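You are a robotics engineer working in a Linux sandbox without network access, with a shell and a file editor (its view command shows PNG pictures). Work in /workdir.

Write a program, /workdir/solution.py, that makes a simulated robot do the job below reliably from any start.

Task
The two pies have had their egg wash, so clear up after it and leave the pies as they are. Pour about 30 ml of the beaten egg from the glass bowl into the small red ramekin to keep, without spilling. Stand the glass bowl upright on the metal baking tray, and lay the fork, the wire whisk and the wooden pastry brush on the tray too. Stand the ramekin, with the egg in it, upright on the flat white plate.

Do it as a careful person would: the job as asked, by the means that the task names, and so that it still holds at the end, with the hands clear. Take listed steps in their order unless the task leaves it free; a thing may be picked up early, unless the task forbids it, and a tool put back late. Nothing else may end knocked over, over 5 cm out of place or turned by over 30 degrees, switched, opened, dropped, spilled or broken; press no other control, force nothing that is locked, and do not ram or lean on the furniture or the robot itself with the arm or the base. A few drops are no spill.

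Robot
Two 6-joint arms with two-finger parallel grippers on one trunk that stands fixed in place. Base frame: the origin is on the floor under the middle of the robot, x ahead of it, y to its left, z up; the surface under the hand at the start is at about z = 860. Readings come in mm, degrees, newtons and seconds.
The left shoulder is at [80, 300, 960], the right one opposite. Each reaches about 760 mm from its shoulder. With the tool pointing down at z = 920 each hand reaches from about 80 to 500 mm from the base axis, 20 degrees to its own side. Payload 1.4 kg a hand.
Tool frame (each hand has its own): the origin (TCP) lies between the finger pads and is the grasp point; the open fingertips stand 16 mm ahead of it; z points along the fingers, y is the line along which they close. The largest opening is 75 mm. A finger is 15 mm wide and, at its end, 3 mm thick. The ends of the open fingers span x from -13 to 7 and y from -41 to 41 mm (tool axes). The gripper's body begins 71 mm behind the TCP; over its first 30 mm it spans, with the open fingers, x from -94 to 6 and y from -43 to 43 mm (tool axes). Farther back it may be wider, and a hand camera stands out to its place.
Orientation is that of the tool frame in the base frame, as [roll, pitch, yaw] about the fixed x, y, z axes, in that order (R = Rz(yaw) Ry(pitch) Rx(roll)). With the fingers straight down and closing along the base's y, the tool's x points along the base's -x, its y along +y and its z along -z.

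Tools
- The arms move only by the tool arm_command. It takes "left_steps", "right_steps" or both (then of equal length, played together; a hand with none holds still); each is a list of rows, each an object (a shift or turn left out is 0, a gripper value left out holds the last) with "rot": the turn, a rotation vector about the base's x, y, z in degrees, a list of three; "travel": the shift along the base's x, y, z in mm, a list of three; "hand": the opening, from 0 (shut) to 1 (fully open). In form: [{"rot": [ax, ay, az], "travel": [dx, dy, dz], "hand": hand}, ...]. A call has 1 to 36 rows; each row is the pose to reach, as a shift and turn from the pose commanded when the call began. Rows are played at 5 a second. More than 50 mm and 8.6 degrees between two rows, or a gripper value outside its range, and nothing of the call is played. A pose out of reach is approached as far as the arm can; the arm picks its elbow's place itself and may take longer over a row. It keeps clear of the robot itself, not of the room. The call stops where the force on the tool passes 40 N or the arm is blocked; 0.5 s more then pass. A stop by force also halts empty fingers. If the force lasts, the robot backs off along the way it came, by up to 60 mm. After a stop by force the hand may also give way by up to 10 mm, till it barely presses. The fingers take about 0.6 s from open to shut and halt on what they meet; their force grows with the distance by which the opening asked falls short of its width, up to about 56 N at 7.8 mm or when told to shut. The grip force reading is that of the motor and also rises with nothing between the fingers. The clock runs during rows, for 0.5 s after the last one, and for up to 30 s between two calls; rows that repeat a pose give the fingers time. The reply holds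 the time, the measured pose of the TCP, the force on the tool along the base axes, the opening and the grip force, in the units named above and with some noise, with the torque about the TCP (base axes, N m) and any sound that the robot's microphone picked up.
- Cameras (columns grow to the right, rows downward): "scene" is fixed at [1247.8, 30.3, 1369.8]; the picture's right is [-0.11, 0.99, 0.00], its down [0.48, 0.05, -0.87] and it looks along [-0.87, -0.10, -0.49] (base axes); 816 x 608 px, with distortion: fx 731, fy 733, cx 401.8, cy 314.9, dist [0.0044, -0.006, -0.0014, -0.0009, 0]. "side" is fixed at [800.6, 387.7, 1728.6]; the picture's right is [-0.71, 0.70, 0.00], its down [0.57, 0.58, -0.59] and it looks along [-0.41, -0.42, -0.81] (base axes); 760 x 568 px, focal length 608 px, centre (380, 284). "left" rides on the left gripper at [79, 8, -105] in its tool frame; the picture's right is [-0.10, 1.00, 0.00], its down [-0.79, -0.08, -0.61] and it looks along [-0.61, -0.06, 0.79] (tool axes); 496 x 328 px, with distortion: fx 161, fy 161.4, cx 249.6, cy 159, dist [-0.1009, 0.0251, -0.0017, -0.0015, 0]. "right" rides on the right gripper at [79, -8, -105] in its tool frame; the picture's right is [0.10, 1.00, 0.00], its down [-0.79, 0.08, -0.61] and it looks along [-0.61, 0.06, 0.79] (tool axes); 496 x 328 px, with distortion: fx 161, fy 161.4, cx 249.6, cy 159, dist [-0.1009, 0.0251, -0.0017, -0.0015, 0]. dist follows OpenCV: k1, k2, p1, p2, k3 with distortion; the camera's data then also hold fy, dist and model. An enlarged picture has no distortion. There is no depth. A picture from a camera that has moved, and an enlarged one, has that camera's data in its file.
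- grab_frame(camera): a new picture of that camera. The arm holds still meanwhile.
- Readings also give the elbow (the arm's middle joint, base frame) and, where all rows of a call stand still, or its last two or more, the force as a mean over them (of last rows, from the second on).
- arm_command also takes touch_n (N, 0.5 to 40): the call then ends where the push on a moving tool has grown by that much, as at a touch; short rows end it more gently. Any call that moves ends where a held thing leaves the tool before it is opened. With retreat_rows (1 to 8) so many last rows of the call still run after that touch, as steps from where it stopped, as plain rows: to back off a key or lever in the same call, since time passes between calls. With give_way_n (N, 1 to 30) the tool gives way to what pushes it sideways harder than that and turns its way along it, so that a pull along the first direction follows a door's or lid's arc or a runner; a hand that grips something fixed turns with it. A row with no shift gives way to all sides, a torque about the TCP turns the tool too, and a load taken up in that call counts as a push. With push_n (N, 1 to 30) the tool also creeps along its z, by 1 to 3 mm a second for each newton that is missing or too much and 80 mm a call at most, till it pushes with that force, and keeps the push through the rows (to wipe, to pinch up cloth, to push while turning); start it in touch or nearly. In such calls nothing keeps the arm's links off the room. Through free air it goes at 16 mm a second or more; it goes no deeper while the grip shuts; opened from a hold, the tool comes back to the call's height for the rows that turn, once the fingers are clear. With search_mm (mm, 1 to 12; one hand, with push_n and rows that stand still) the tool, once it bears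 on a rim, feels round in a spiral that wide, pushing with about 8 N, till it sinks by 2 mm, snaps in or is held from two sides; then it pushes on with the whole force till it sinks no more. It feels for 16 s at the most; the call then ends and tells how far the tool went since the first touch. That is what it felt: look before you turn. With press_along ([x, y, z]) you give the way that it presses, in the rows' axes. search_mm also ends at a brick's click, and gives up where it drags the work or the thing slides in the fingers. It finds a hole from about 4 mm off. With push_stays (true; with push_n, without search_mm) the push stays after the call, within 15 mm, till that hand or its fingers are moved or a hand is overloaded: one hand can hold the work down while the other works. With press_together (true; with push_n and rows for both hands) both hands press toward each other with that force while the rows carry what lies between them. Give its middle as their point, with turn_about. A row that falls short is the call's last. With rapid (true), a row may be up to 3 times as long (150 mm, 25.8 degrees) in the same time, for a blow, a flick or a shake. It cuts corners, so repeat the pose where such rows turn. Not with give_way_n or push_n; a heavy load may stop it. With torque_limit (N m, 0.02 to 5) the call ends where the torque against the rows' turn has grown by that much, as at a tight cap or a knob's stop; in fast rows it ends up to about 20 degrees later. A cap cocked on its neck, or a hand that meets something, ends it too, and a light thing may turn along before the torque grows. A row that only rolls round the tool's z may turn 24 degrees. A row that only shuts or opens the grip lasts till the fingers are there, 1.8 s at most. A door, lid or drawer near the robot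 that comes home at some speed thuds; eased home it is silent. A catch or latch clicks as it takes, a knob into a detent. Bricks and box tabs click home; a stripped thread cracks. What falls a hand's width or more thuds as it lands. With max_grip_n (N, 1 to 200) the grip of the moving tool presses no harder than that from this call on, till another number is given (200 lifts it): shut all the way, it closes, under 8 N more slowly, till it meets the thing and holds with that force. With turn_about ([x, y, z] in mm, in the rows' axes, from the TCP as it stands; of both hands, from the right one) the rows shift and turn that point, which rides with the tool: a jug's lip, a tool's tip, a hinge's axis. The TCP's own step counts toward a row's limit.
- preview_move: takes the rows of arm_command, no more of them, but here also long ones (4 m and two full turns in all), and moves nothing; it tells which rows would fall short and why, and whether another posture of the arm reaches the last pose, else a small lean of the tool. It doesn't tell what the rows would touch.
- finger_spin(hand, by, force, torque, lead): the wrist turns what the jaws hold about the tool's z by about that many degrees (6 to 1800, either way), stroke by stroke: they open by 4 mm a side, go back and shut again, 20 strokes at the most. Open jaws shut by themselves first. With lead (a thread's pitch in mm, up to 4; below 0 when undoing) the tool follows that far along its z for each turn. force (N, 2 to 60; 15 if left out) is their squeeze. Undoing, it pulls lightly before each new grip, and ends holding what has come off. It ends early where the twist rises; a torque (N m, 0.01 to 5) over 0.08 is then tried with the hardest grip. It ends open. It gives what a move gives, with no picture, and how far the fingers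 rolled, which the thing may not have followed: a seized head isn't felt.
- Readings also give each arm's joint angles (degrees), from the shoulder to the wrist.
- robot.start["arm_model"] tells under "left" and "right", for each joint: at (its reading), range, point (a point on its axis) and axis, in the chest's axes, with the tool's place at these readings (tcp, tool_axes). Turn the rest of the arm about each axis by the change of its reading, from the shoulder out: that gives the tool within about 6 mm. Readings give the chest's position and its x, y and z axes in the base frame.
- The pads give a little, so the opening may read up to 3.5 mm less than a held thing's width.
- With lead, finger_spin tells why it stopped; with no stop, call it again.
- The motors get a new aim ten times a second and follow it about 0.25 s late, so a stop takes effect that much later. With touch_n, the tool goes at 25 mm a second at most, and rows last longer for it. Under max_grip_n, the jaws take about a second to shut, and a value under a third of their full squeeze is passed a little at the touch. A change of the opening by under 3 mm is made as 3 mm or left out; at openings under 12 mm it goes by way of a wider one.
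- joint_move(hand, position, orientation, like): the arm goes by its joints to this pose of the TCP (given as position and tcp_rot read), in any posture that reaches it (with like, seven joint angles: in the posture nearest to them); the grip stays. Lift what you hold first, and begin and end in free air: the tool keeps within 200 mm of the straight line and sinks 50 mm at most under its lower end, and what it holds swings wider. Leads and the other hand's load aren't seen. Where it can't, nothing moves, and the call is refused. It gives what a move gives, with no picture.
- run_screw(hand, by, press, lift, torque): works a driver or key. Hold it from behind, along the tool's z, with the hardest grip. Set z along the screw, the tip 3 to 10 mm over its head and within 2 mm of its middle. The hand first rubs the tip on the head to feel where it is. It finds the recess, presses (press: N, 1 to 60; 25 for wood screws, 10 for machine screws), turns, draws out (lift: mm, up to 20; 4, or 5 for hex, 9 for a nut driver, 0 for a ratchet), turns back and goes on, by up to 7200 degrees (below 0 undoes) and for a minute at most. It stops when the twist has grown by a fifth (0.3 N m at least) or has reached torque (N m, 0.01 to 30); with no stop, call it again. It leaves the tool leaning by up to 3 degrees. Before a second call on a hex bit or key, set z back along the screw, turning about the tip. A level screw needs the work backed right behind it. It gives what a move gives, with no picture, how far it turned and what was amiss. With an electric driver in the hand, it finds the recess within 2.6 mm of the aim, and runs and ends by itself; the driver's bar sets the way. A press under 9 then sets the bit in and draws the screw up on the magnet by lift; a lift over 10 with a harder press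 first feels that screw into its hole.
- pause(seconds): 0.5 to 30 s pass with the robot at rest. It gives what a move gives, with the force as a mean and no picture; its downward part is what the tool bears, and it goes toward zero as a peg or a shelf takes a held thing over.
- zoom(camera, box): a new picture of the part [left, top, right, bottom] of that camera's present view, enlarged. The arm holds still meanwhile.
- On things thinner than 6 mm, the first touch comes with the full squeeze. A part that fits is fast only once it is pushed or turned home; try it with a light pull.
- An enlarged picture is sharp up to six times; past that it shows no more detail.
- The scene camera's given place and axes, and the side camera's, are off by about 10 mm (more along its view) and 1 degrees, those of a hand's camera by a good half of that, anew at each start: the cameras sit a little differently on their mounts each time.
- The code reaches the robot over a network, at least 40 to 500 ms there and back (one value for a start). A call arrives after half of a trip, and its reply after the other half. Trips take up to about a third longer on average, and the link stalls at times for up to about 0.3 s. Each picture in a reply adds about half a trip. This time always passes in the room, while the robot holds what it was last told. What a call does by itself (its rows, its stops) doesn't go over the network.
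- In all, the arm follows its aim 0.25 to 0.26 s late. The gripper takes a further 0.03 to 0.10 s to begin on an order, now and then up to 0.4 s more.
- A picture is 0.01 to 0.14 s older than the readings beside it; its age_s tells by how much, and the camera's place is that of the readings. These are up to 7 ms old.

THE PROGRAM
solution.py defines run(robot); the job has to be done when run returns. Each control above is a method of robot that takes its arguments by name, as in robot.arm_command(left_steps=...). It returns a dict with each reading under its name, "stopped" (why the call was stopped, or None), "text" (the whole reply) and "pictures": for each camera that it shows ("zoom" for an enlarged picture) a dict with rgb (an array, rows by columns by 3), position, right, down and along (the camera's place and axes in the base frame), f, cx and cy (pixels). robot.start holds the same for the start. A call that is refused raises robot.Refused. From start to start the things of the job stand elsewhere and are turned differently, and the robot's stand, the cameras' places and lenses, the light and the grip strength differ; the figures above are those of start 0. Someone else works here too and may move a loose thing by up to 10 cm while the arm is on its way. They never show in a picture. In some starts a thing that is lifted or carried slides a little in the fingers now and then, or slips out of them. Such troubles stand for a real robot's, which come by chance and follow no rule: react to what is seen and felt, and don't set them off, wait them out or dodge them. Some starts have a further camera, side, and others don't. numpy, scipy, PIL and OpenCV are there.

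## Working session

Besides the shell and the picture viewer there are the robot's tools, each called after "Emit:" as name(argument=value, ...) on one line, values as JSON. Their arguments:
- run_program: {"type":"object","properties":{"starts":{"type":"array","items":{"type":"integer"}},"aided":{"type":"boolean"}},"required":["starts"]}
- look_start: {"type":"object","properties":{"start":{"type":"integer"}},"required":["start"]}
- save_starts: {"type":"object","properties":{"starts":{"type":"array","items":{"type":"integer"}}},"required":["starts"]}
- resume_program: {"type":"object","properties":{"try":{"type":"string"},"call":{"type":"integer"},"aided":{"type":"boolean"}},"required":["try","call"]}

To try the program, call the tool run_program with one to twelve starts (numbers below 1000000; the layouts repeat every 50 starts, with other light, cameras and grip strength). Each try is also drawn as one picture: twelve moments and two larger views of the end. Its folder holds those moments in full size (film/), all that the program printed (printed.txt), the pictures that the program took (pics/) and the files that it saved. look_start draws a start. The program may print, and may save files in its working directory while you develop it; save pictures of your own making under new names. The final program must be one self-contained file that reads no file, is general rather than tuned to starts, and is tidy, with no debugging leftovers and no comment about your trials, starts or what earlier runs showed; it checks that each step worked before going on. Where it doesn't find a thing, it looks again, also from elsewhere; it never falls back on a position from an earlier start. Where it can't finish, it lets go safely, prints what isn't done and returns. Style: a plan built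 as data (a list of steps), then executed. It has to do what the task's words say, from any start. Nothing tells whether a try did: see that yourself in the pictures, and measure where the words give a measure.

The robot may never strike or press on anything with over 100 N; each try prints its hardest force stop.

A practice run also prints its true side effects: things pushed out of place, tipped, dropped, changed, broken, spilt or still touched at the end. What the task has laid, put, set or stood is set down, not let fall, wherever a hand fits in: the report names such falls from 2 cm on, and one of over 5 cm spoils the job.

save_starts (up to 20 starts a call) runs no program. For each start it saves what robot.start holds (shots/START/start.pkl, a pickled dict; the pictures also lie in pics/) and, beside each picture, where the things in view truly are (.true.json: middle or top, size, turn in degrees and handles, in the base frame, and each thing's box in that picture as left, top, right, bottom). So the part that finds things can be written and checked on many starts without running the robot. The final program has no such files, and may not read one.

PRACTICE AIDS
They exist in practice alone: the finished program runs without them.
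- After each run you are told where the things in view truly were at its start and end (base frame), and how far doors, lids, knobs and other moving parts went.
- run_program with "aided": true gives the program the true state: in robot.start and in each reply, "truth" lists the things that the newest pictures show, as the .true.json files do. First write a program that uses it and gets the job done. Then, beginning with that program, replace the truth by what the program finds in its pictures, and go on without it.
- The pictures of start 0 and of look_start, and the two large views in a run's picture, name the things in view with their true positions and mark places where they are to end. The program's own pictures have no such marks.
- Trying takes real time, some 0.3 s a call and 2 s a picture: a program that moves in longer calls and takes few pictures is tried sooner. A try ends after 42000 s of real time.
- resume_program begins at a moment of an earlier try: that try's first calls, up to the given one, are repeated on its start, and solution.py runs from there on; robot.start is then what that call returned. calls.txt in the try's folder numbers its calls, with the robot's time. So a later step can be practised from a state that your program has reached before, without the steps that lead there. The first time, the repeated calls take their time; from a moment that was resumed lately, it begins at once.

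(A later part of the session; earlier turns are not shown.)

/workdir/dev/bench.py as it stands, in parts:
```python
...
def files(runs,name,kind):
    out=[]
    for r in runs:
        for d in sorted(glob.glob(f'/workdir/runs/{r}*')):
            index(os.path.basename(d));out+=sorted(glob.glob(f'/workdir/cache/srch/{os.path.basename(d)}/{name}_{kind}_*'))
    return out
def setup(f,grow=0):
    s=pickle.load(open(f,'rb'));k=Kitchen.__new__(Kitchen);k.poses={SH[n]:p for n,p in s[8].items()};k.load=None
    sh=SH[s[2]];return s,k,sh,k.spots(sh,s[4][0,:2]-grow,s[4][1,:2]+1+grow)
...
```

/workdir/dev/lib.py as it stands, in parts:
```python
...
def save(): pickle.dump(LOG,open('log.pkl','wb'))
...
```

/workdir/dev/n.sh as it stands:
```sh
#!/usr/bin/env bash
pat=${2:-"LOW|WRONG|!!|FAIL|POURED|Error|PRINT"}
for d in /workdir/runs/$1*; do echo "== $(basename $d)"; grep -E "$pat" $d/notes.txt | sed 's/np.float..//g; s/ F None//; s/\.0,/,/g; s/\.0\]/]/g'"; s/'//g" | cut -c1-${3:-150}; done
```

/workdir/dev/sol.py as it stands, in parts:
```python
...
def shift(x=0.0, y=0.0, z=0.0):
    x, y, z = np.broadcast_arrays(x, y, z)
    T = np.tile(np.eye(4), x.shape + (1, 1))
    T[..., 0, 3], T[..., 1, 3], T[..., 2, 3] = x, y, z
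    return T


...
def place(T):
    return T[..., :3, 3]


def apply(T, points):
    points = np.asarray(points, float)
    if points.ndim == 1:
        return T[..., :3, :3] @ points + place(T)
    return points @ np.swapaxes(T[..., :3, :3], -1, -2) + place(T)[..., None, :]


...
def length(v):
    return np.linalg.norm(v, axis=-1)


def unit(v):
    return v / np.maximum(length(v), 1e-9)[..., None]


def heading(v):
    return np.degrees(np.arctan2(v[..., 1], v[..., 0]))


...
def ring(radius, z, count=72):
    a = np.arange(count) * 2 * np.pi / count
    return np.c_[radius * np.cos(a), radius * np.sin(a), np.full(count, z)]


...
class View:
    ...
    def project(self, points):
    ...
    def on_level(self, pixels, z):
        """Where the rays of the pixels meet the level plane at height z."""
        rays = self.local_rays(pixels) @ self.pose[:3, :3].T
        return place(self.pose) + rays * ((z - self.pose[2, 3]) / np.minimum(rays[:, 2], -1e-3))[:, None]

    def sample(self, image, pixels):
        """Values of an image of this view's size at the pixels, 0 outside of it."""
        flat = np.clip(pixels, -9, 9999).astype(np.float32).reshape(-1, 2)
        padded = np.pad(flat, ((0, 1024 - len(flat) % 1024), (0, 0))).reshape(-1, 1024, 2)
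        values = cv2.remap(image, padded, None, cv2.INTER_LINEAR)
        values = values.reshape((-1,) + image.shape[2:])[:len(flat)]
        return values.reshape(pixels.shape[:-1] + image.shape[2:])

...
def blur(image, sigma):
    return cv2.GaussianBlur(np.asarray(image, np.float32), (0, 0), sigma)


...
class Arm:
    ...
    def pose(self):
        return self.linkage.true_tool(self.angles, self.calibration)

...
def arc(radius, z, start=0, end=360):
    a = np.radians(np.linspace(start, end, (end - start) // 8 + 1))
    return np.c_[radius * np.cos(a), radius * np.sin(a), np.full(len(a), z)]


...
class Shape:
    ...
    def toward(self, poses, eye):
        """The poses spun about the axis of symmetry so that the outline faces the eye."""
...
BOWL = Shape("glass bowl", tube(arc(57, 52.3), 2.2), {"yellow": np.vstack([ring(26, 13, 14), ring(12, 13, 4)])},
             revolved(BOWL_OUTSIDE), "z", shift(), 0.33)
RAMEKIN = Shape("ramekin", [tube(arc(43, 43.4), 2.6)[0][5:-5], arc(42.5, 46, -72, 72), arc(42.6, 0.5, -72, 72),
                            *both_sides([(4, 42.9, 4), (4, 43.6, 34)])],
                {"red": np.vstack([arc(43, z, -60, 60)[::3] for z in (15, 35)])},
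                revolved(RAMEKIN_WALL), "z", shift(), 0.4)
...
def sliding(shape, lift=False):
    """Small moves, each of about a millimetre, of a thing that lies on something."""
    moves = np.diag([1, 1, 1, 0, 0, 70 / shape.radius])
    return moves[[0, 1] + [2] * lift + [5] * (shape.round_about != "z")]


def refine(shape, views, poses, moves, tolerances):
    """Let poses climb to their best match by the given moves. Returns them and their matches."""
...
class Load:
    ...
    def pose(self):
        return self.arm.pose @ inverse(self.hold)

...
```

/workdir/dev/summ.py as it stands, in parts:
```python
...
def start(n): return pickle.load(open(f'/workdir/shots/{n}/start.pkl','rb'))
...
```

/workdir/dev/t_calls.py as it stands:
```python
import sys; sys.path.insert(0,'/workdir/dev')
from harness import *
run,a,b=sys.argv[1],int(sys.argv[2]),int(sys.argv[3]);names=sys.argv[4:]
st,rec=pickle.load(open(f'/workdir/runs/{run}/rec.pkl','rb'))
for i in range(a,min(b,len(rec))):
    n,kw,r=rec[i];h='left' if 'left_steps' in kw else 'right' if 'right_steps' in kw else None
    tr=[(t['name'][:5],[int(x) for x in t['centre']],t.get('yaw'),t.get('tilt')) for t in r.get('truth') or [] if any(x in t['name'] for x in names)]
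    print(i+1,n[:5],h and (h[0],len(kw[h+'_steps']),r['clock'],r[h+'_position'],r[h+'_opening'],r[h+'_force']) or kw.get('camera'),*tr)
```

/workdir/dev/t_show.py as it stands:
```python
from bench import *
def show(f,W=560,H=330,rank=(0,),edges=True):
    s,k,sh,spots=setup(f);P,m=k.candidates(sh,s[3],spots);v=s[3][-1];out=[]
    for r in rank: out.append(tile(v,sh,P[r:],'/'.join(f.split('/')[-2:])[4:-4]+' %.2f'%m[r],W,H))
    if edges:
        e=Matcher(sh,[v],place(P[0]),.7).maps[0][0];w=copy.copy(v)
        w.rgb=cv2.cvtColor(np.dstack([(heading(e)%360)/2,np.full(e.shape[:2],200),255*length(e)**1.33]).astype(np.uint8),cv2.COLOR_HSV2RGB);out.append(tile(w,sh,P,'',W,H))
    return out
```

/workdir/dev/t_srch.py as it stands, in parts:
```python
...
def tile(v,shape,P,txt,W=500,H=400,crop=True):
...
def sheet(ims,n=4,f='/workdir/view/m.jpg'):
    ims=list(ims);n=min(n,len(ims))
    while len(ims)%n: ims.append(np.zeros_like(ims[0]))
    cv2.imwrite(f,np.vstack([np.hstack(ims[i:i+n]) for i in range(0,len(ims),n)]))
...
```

```bash
cd /workdir; bash dev/n.sh 017_start18 "whisk|brush" 175 | sed -n 1,22p; python3 dev/t_calls.py 017_start18 186 204 whisk; ls cache/srch/017_start18 2>/dev/null | head -1
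```

```text
== 017_start18
[64] search pastry brush 2 hand 11160 [0.79, 0.61, 0.59]  [369.   99.4 868.6] -87 err 1  9s
[64] search whisk 2 hand 11160 [0.45, 0.45, 0.42] LOW [ 428.3 -100.8  879.6] -91 err 5  19s
[79] search whisk 1 hand 5640 [0.57, 0.52, 0.47]  [428.7 -96.3 879.6] -90 err 4  2s
[83] search whisk 2 hand 5640 [0.54, 0.51, 0.47]  [428.4 -96.1 879.6] -90 err 4  3s
[166] choose whisk right cost 2.2 lean 45/45 end [ 628.9 -204.4  883.6] -135 room 14 2s
[170] search whisk 1 hand 400 [0.31, 0.29, 0.27] LOW [427.3 -89.6 879.6] -87 err 13  0s
[181] search whisk 1 hand 2116 [0.5, 0.47, 0.46]  [430.6 -96.1 879.6] -89 err 4  1s
[185] search whisk 2 hand 2116 [0.61, 0.53, 0.53]  [430.6 -95.6 879.6] -89 err 4  3s
[185] choose whisk right cost 2.2 lean 45/45 end [ 628.9 -204.4  883.6] -135 room 14 2s
[189] search whisk 1 hand 420 [0.32, 0.32, 0.29] LOW [427.8 -90.3 879.6] -87 err 12  0s
[192] search whisk 1 hand 400 [0.32, 0.29, 0.27] LOW [429.3 -83.5 879.6] -90 err 16  0s
[198]    move3 whisk open 0.0 lag [-0.6  3.3 -1.5] F [-1.2, -2.6, 3.9] lean 4 (err, [-13, -0, -3], tilt, 72, z, 881.0)
[199]    move7 whisk open 0.0 lag [-1.8  1.  -3.3] F [0.8, -0.1, -3.1] lean 4 (err, [-13, -3, 16], tilt, 72, z, 881.0)
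[201]    check whisk open 0.0 lag [-1.1 -1.7 -1.2] F [3.9, 2.5, 0.4] lean 4 (err, [-12, -6, 18], tilt, 72, z, 881.0)
[201] PRINT Trouble: the whisk is not in the hand.
[212] search whisk 1 scene 64 [0.4, 0.39, 0.35] LOW [ 415.9 -101.8  879.6] -114 err 26 WRONG 0s
[213] search whisk 1 scene 2116 [0.33, 0.32, 0.27] LOW [ 415.3 -101.9  879.6] -115 err 27 WRONG 1s
[214] search pastry brush 1 scene 64 [0.71, 0.64, 0.55]  [373.1 101.3 868.6] -88 err 6  0s
[223] search whisk 1 hand 2116 [0.56, 0.52, 0.41]  [434.1 -83.8 879.6] -108 err 21  1s
[230] search whisk 2 hand 2116 [0.52, 0.5, 0.35]  [433.6 -83.5 879.6] -108 err 20  2s
[231] choose whisk right cost 2.2 lean 45/45 end [ 629.1 -204.4  883.6] -135 room 14 1s
187 arm_c ('r', 2, 344.7, [431.4, -64.6, 945.2], 74.9, [3.5, 1.4, 1.3]) ('whisk', [432, -97, 887], -90.0, 0)
188 zoom right ('whisk', [432, -97, 887], -90.0, 0)
189 zoom right ('whisk', [432, -97, 887], -90.0, 0)
190 arm_c ('r', 7, 348.2, [427.0, -44.9, 914.7], 74.9, [0.9, -2.1, 2.3]) ('whisk', [432, -97, 887], -90.0, 0)
191 zoom right ('whisk', [432, -97, 887], -90.0, 0)
192 zoom right ('whisk', [432, -97, 887], -90.0, 0)
193 arm_c ('r', 2, 350.7, [425.9, -43.5, 912.3], 40.0, [-0.1, 0.1, 1.9]) ('whisk', [432, -97, 887], -90.0, 0)
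194 arm_c ('r', 7, 352.9, [436.2, -39.0, 899.9], 40.0, [2.4, -1.9, 11.3]) ('whisk', [434, -97, 887], -90.0, 4)
195 arm_c ('r', 2, 354.1, [442.1, -37.6, 901.0], 40.0, [0.8, -2.7, 13.9]) ('whisk', [438, -97, 887], -90.0, 13)
196 arm_c ('r', 2, 355.2, [442.3, -37.3, 900.9], 40.0, [2.0, -3.4, 16.1]) ('whisk', [438, -97, 887], -90.0, 13)
197 arm_c ('r', 2, 356.4, [442.1, -37.2, 900.9], 40.0, [1.5, -4.5, 15.5]) ('whisk', [438, -97, 887], -90.0, 13)
198 arm_c ('r', 3, 358.0, [425.3, -28.2, 880.5], 0.0, [-1.2, -2.6, 3.9]) ('whisk', [440, -87, 881], -113.0, 72)
199 arm_c ('r', 7, 360.2, [424.3, -30.8, 898.6], 0.0, [0.8, -0.1, -3.1]) ('whisk', [439, -86, 881], -114.0, 72)
200 arm_c ('r', 2, 361.4, [428.5, -30.3, 904.8], 0.0, [3.5, 2.5, -0.7]) ('whisk', [439, -86, 881], -114.0, 72)
201 arm_c ('r', 2, 362.6, [425.0, -33.5, 900.7], 0.0, [3.9, 2.5, 0.4]) ('whisk', [439, -86, 881], -114.0, 72)
202 pause None ('whisk', [439, -86, 881], -114.0, 72)
203 arm_c ('r', 3, 365.9, [424.9, -33.4, 900.6], 12.1, [4.2, 1.4, 0.3]) ('whisk', [439, -86, 881], -114.0, 72)
204 arm_c ('l', 2, 367.1, [200.6, 302.1, 1064.4], 30.2, [0.0, -1.5, -1.1]) ('whisk', [439, -86, 881], -114.0, 72)
```

```bash
cd /workdir && cat > dev/t_x.py <<'P'
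from t_show import *
F=files(['017_start18'],'whisk','*');F.sort(key=lambda f:int(f.split('_')[-2]))
ims=[]
for f in F[:8]+F[-1:]:
    s,k,sh,spots=setup(f);ims.append(tile(s[3][-1],sh,s[5],f.split('/')[-1][:-4]+' %.2f'%s[6][0],540,300))
sheet(ims,3)
P
cd dev && python3 t_x.py
```

```text
(no output)
```

View /workdir/view/m.jpg

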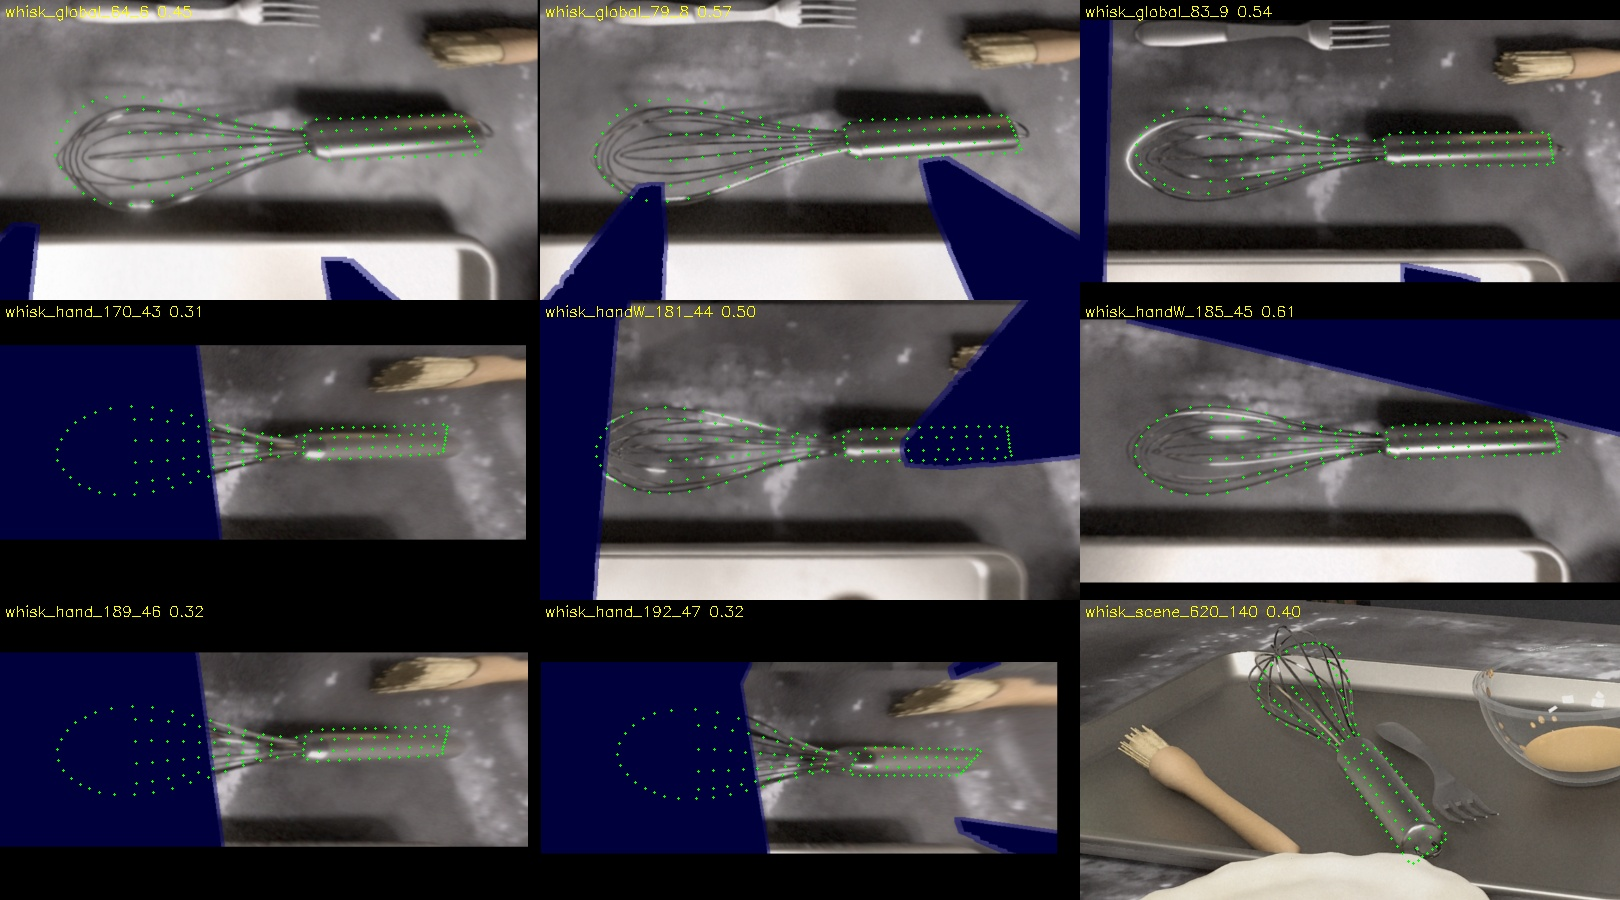

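```bash
cd /workdir && python3 - <<'P'
import pickle,numpy as np
st,rec=pickle.load(open('/workdir/runs/017_start18/rec.pkl','rb'))
for i in (279,280,282):
    n,kw,r=rec[i];print(i+1,n,r['right_joint angles'],r['right_position'],r['text'].split('\n')[-1][:420] if i==282 else '')
P
bash dev/n.sh 017_start15 "fork|whisk" 160 | sed -n 3,24p | grep -v move; bash dev/n.sh 017_start41 "fork" 160 | sed -n 2,9p; python3 dev/t_calls.py 017_start15 174 179 whisk;  python3 dev/t_calls.py 017_start41 101 108 fork
```

```text
280 arm_command [27.7, 22.1, 0.0, 103.6, 14.9, 60.9, -34.5] [450.5, -28.0, 908.0] 
281 arm_command [27.8, 22.1, 0.0, 103.7, 14.8, 61.0, -34.5] [450.4, -28.0, 907.8] 
283 arm_command [27.8, 22.0, 0.0, 103.6, 14.8, 60.9, -34.4] [450.7, -27.6, 909.7] chest axes: [[1.0, 0.0, 0.0], [0.0, 1.0, 0.0], [0.0, 0.0, 1.0]]
[64] search fork 2 hand 11160 [0.64, 0.45, 0.44]  [320.4 -93.2 860. ] 79 err 4  10s
[124] choose fork right cost 0.3 lean 19/19 end [ 584.9 -214.9  864. ] 30 room 20 5s
[128] search fork 1 hand 420 [0.65, 0.43, 0.39]  [321.1 -94.1 860. ] 79 err 3  0s
[131] search fork 1 hand 400 [0.59, 0.38, 0.35]  [320.8 -95.6 860. ] 79 err 2  0s
[145] search fork 1 scene 64 [0.46, 0.37, 0.35] LOW [323.  -93.2 860. ] 80 err 8  0s
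[146] search whisk 1 scene 64 [0.6, 0.57, 0.44]  [ 396.9 -151.2  879.6] 91 err 7  1s
[148] choose fork right cost 0.3 lean 19/19 end [ 584.9 -214.9  864. ] 30 room 20 6s
[152] search fork 1 hand 400 [0.65, 0.43, 0.34]  [320.4 -95.3 860. ] 79 err 4  0s
[155] search fork 1 hand 400 [0.6, 0.38, 0.35]  [320.2 -96.7 860. ] 79 err 3  0s
[159]    check fork open 13.3 lag [-1.5 -0.5 -0.9] F [0.8, -1.4, -2.9] lean 0 (err, [3, 1, -0], tilt, 0, z, 885.0)
[159] choose fork right cost 0.0 lean 19/19 end [ 584.9 -214.9  864. ] 30 room 20 4s
[163]    check fork open 13.3 lag [-0.   0.  -0.4] F [1, 1.3, -1.5] lean 0 (err, [5, 1, -0], tilt, 0, z, 890.0)
[172] search fork 1 scene 64 [0.55, 0.21, 0.18] LOW [ 586.6 -212.1  864. ] 30 err 7  0s
[173] choose whisk right cost 0.3 lean 19/19 end [ 584.5 -116.9  883.6] 45 room 18 2s
[178] search whisk 1 hand 400 [0.3, 0.28, 0.27] LOW [ 425.2 -115.4  879.6] -79 err 338 WRONG 0s
[189] search whisk 1 hand 2116 [0.53, 0.49, 0.44]  [420.2 -56.  879.6] 89 err 7  1s
[20] search fork 2 hand 11160 [0.67, 0.48, 0.46]  [ 408.1 -273.1  860. ] -97 err 2  3s
[100] choose fork right cost 5.5 lean 45/47 end [ 701.9 -380.6  864. ] -165 room 12 4s
[104] search fork 1 hand 400 [0.64, 0.43, 0.36]  [ 407.8 -278.   860. ] -97 err 6  0s
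[107] search fork 1 hand 400 [0.3, 0.29, 0.28] LOW [ 436.4 -269.5  860. ] -99 err 66 WRONG 0s
[117] search fork 1 hand 2116 [0.46, 0.43, 0.39] LOW [ 428.2 -341.8  860. ] 85 err 178 WRONG 1s
[120] search fork 2 hand 2116 [0.76, 0.48, 0.41]  [ 428.9 -335.2  860. ] -97 err 2  1s
[120] choose fork right cost 2.4 lean 19/24 end [ 632.3 -282.3  864. ] 60 room 20 4s
[124] search fork 1 hand 400 [0.55, 0.45, 0.39] LOW [ 430.4 -337.6  860. ] -97 err 3  0s
175 arm_c ('r', 2, 335.4, [392.7, -221.8, 948.1], 74.8, [-3.9, -1.6, -1.7]) ('whisk', [413, -59, 887], 89.0, 0)
176 zoom right ('whisk', [413, -59, 887], 89.0, 0)
177 zoom right ('whisk', [413, -59, 887], 89.0, 0)
178 zoom right ('whisk', [413, -59, 887], 89.0, 0)
179 arm_c ('r', 2, 338.1, [392.7, -221.8, 948.1], 74.8, [-4.5, -1.2, -0.5]) ('whisk', [413, -59, 887], 89.0, 0)
102 arm_c ('r', 2, 165.5, [398.3, -280.6, 939.5], 75.0, [-3.5, 2.0, -0.3]) ('fork', [403, -270, 866], -97.0, 0)
103 zoom right ('fork', [403, -270, 866], -97.0, 0)
104 zoom right ('fork', [403, -270, 866], -97.0, 0)
105 arm_c ('r', 6, 167.7, [399.8, -271.6, 908.5], 75.0, [-0.6, -0.4, 1.4]) ('fork', [423, -332, 866], -97.0, 0)
106 zoom right ('fork', [423, -332, 866], -97.0, 0)
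107 zoom right ('fork', [423, -332, 866], -97.0, 0)
108 arm_c ('r', 6, 169.9, [398.5, -285.1, 939.0], 75.0, [2.4, -0.9, -2.6]) ('fork', [423, -332, 866], -97.0, 0)
```

```bash
cd /workdir && python3 - <<'P'
import pickle,numpy as np
st,rec=pickle.load(open('/workdir/runs/017_start18/rec.pkl','rb'))
for i in range(276,284):
    n,kw,r=rec[i];print(i+1,n,r.get('right_position'),r.get('right_opening'),[(np.round(x['travel'],1).tolist(),np.round(x['rot'],1).tolist(),x.get('hand')) for x in kw.get('right_steps',[])[-1:]],[l for l in r['text'].split('\n') if 'reach' in l])
P
```

```text
277 arm_command [458.7, -27.4, 910.7] 0.0 [([0.0, 0.0, 0.0], [0.0, 0.0, 0.0], 0.0)] []
278 arm_command [449.1, -29.2, 912.3] 0.0 [([9.9, -1.9, 42.6], [0.3, -1.9, -1.5], None)] []
279 arm_command [449.6, -27.9, 908.5] 0.0 [([-1.8, -2.3, -14.9], [-0.4, 2.3, -0.7], None)] []
280 arm_command [450.5, -28.0, 908.0] 0.0 [([-1.0, -3.0, -3.1], [-0.7, -0.1, 0.9], None)] []
281 arm_command [450.4, -28.0, 907.8] 0.0 [([-4.9, -3.7, -6.6], [-1.0, 0.9, -0.7], None)] []
282 pause [450.3, -28.0, 907.8] 0.0 [] []
283 arm_command [450.7, -27.6, 909.7] 12.1 [([0.0, 0.0, 0.0], [0.0, 0.0, 0.0], 0.16)] ["right hand out of reach, approached as far as the arm can: row 1 (row 1: the arm can't take that pose from this posture; short by 0.0 mm and 4.0 degrees)"]
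284 zoom None None [] []
```

```bash
cd /workdir && cat > dev/t_x.py <<'P'
from bench import *
E=[]
def tint(view,ram):
    f=RAMEKIN.toward(ram,place(view.pose));im=np.log(blur(view.rgb,1.5)+10);t=im[...,0]-im[...,2]
    return [np.median(view.sample(t,view.project(apply(f,arc(r,z,150,210))))) for r,z in((33,11),(39,28))]
for d in sorted(glob.glob('/workdir/runs/01[567]*')):
    o=[]
    for s in pickle.load(open(d+'/save.pkl','rb')):
        if s[0]=='egg': E.append((s[4][1],d[-11:],s))
        if s[0]=='search' and s[2]=='ramekin' and len(s[3])==1 and s[3][0].pose[0,3]>900: a,b=tint(s[3][0],s[5][0]);o.append(a-b)
    if '017' in d or 'start1' in d: print(d[-11:],np.array(o))
E.sort(key=lambda e:e[0]);print(np.array([e[0] for e in E[:12]]),len(E))
sheet([tile(s[2],BOWL,[s[3]],f'{d} {m:.2f} {s[4][0]:.1f}',400,300) for m,d,s in E[:4]])
P
cd dev && python3 t_x.py
```

```text
016_start10 [-0.01 -0.04  0.41  0.37  0.42  0.38  0.39]
016_start12 [-0.22 -0.27  0.41  0.22  0.38  0.44  0.44]
016_start13 [-0.03 -0.08  0.36  0.3   0.37  0.32  0.3 ]
017_start14 [1.1  0.99 0.92 0.78 0.98 1.12 1.09 1.07 1.07]
017_start15 [-0.16 -0.33  0.34  0.2   0.34  0.43  0.42  0.4   0.33  0.33]
017_start17 [-0.02 -0.02  0.43  0.43  0.41  0.4   0.35  0.42  0.42]
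017_start18 [1.1  1.09 1.03 1.04 1.01 1.05 1.04 1.03 1.03 0.99 0.29 0.29]
017_start19 [0.98 0.93 0.96 0.82 0.94 0.98 0.88 1.07 1.06]
/017_start2 [-0.27 -0.37  0.31  0.12  0.32  0.29  0.29  0.34  0.36]
017_start20 [1.04 1.   0.99 0.77 1.01 1.08 0.94 0.85 0.85]
017_start41 [0.1  0.1  0.19 0.05 0.29 0.31 0.15 0.17 0.31]
[0.44 0.45 0.45 0.46 0.47 0.48 0.49 0.5  0.5  0.5  0.51 0.51] 57
```

View /workdir/view/m.jpg

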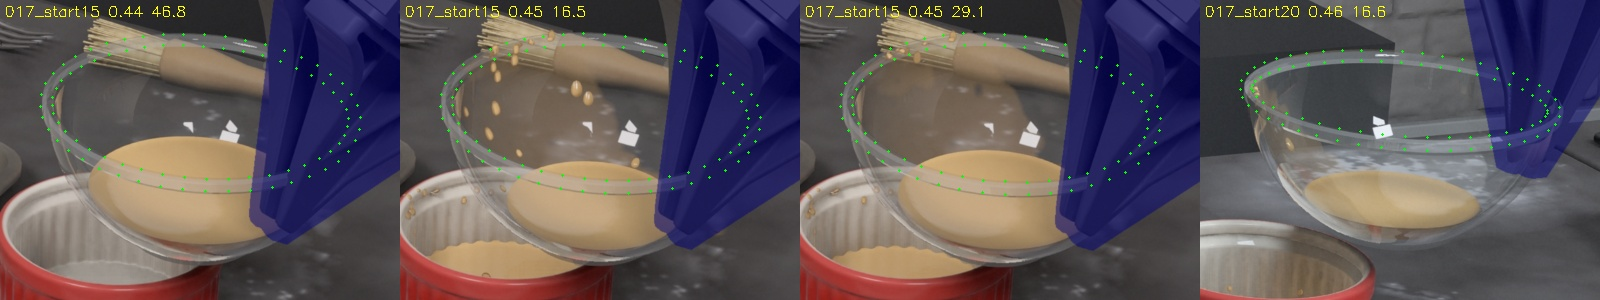

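```bash
cd /workdir && cat dev/t_vol.py; python3 - <<'P'
import pickle,glob,numpy as np
P=[]
for i in range(50):
    try: s=pickle.load(open(f'/workdir/shots/{i}/start.pkl','rb'))
    except: continue
    p=s['pictures']['scene'];P.append([i,*p['position'],p['f']])
P=np.array(P);el=np.degrees(np.arctan2(P[:,3]-900,np.hypot(P[:,1]-550,P[:,2]-150)));az=np.degrees(np.arctan2(P[:,2]-150,P[:,1]-550))
print(np.sort(el).round(),np.sort(az).round(),P[:,4].min(),P[:,4].max(),P[np.argsort(el)[:6],0],P[np.argsort(-az)[:6],0],P[np.argsort(az)[:4],0])
P
```

```text
import sys,pickle; sys.path.insert(0,'/workdir/dev')
from sol import *
np.set_printoptions(suppress=True,precision=2,linewidth=200)
S=[s for s in pickle.load(open(sys.argv[1]+'/save.pkl','rb')) if s[0]=='pour']
def yel(v):
    r,g,b=np.moveaxis(blur(v.rgb,.6),-1,0);return (r-b).astype(np.float32)
def disc(v,c):
    y=yel(v);a=np.radians(np.arange(0,360,2.));d=np.c_[np.cos(a),np.sin(a),0*a];rs=np.arange(15,55,.1)
    for it in range(2):
        pts=c+d[:,None]*rs[:,None];val=v.sample(y,v.project(pts));g=-ndimage.gaussian_filter1d(val,4,axis=1,order=1)
        q=pts[np.arange(len(a)),g.argmax(1)]
        r=optimize.least_squares(lambda p:length(q[:,:2]-p[:2])-p[2],[*c[:2],np.median(length(q-c))],loss='cauchy',f_scale=.3);c=np.r_[r.x[:2],c[2]]
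    return c,r.x[2],np.median(np.abs(r.fun))
ims=[];un=[]
for s in S:
    if s[1]>0 or s[1]<-55: continue
    v=s[5][2];P=s[3]
    eye=place(v.pose);ray=unit(place(P)-eye);rt=unit(np.cross(ray,UP));up=np.cross(rt,ray)
    moves=np.array([[*rt,0,0,0],[*up,0,0,0],[0,0,0,1,0,0],[0,0,0,0,1,0]])
    T,m=refine(BOWL,[v],P[None],moves,[2,1,.5,.25]);T=T[0]
    best=None
    for z in np.arange(8,26,1.):
        c,r,e=disc(v,apply(T,[0,0,z]));o=apply(inverse(T),c)
        k=(c-apply(T,[0,0,z]))@unit(ray*[1,1,0])
        if best is None or abs(k)<abs(best[0]): best=(k,z,r,e,o,c)
    k,z,r,e,o,c=best;el=np.arcsin(-ray[2]);z+=k*np.tan(el)
    print(s[1],'rim',m,difference(P,T),'lean',lean(T).round(1),'z %.2f r %.2f'%(z,r),'e %.2f'%e,o,np.degrees(el).round())
    im=v.rgb.copy()
    for p in np.vstack([v.project(c+ring(r,0)),v.project(apply(T,ring(57,52.3)))]): cv2.circle(im,tuple(np.round(p).astype(int)),1,(0,255,0))
    ims.append(cv2.resize(im,(400,300)))
    v=s[4][2]
    T,m=refine(RAMEKIN,[v],s[2][None],sliding(RAMEKIN),[2,1,.5,.25]);T=T[0]
    red=np.log(blur(v.rgb,.6)+10);red=red[...,0]-red[...,1]
    a=np.arange(0,360,4.);d=np.c_[np.cos(np.radians(a)),np.sin(np.radians(a)),0*a];rs=np.arange(39,46,.05)
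    F=RAMEKIN.toward(T,place(v.pose));pts=apply(F,d[:,None]*rs[:,None]+[0,0,46]);val=v.sample(red,v.project(pts))
    px=v.project(pts[np.arange(len(a)),(val>.4).argmax(1)])
    q=v.on_level(px,906)[:,:2];rr=optimize.least_squares(lambda p:length(q-p[:2])-p[2],[*place(T)[:2],42],loss='soft_l1',f_scale=.2)
    F=RAMEKIN.toward(shift(*rr.x[:2],860),place(v.pose))
    aa,z=np.meshgrid(np.radians(np.arange(120,240,.3)),np.arange(26,-4,-1/10))
    px=v.project(apply(F,np.dstack([39.5*np.cos(aa),39.5*np.sin(aa),z])))
    im=np.ascontiguousarray(v.sample(v.rgb,px));y=v.sample(yel(v),px)
    g=ndimage.gaussian_filter1d(y,3,axis=0,order=1)[:220,100:300];print('   ramekin',rr.x,'level',np.percentile(z[g.argmax(0),0],[10,50,90]))
    for zz in range(0,26,5):
        for u in range(0,400,30): cv2.line(im,(u,(26-zz)*10),(u+4,(26-zz)*10),(0,0,255))
        cv2.putText(im,str(zz),(2,(26-zz)*10),0,.4,(0,255,0))
    un.append(im)
cv2.imwrite('view/m.png',np.vstack([np.hstack(ims),np.hstack(un)])[...,::-1])
[16. 18. 18. 19. 20. 20. 20. 20. 21. 21. 22. 22. 23. 23. 24. 25. 25. 26.
 26. 27. 27. 27. 28. 28. 29. 30. 30. 31. 31. 31. 31. 31. 31. 31. 32. 33.
 33. 33. 33. 33. 34. 34. 34. 34. 35. 36.] [-70. -57. -56. -54. -49. -48. -48. -48. -45. -44. -42. -40. -37. -35.
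 -34. -34. -29. -29. -27. -27. -23. -19. -18. -17. -16. -16. -15. -14.
 -12. -11. -11. -10.  -7.  -6.   3.   5.   7.  10.  11.  24.  28.  30.
  30.  34.  38.  44.] 639.3 833.7 [24.  8.  9. 16. 19. 18.] [25. 44.  3. 28.  2. 35.] [26. 40.  5. 43.]
```

```bash
cd /workdir && cat > dev/t_ml.py <<'P'
"""independent measure of the egg in the ramekin: its level on the far inner wall, below the far rim"""
from bench import *
def level(v,T):
    T=refine(RAMEKIN,[v],T[None],sliding(RAMEKIN),[1,.5,.25])[0][0]
    lg=np.log(blur(v.rgb,.6)+10);red=lg[...,0]-lg[...,1];yel=lg[...,0]-lg[...,2]
    d=ring(1,0,90);rs=np.arange(39,46,.05);F=RAMEKIN.toward(T,place(v.pose))
    pts=apply(F,d[:,None]*rs[:,None]+[0,0,46]);val=v.sample(red,v.project(pts))
    q=v.on_level(v.project(pts[np.arange(90),(val>.4).argmax(1)]),T[2,3]+46)[:,:2]
    rr=optimize.least_squares(lambda p:length(q-p[:2])-p[2],[*place(T)[:2],42],loss='soft_l1',f_scale=.2)
    F=RAMEKIN.toward(shift(*rr.x[:2],T[2,3]),place(v.pose))
    aa,z=np.meshgrid(np.radians(np.arange(150,210,.3)),np.arange(24,4,-.1))
    px=v.project(apply(F,np.dstack([39.5*np.cos(aa),39.5*np.sin(aa),z])))
    y=v.sample(yel,px);free=ndimage.minimum_filter1d((v.sample(red,px)<.4)*1.,25,axis=0);free=np.minimum.accumulate(free,0)
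    g=ndimage.gaussian_filter1d(y,3,axis=0,order=1)*free;ok=g.max(0)>.008
    return (np.median(z[g.argmax(0),0][ok]) if ok.mean()>.4 else None),T
if __name__=='__main__':
  for d in sorted(g for r in sys.argv[1:] for g in glob.glob('/workdir/runs/'+r+'*')):
    S=pickle.load(open(d+'/save.pkl','rb'));R=[s for s in S if s[0]=='search' and s[2]=='ramekin' and len(s[3])==1 and s[3][0].pose[0,3]>800]
    E=[s[4][0] for s in S if s[0]=='egg']
    if not E or not R: continue
    z,T=level(R[-1][3][0],R[-1][5][0]);ray=unit(place(R[-1][3][0].pose)-place(T))
    print(d[-11:],'el %.0f az %.0f'%(np.degrees(np.arcsin(ray[2])),heading(ray)),'first %.1f gauge %.1f'%(E[0],E[0]-E[-1]),'level',z and '%.1f ml'%((z-6.5)*4.7))
P
cd dev && python3 t_ml.py 016 017
```

```text
016_start10 el 39 az -13 first 54.6 gauge 30.4 level 33.1 ml
016_start12 el 39 az 12 first 47.0 gauge 29.9 level 35.7 ml
016_start13 el 40 az -23 first 51.4 gauge 30.1 level 31.0 ml
/016_start2 el 42 az 38 first 47.4 gauge 29.6 level 39.9 ml
/016_start4 el 39 az -21 first 46.1 gauge 33.7 level 35.5 ml
/016_start6 el 28 az -52 first 59.5 gauge 30.4 level 33.8 ml
/016_start9 el 22 az -56 first 45.7 gauge 30.3 level None
017_start14 el 24 az -51 first 56.7 gauge 30.3 level 35.2 ml
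017_start15 el 37 az 28 first 46.8 gauge 30.3 level 38.5 ml
017_start17 el 42 az -16 first 58.1 gauge 28.5 level 27.7 ml
017_start18 el 29 az 8 first 47.4 gauge 29.8 level 39.9 ml
017_start19 el 26 az -22 first 55.2 gauge 29.6 level 36.0 ml
/017_start2 el 42 az 38 first 47.4 gauge 29.3 level 37.6 ml
017_start20 el 26 az -38 first 47.2 gauge 30.7 level 37.1 ml
017_start41 el 31 az -41 first 45.9 gauge 30.3 level 56.9 ml
```

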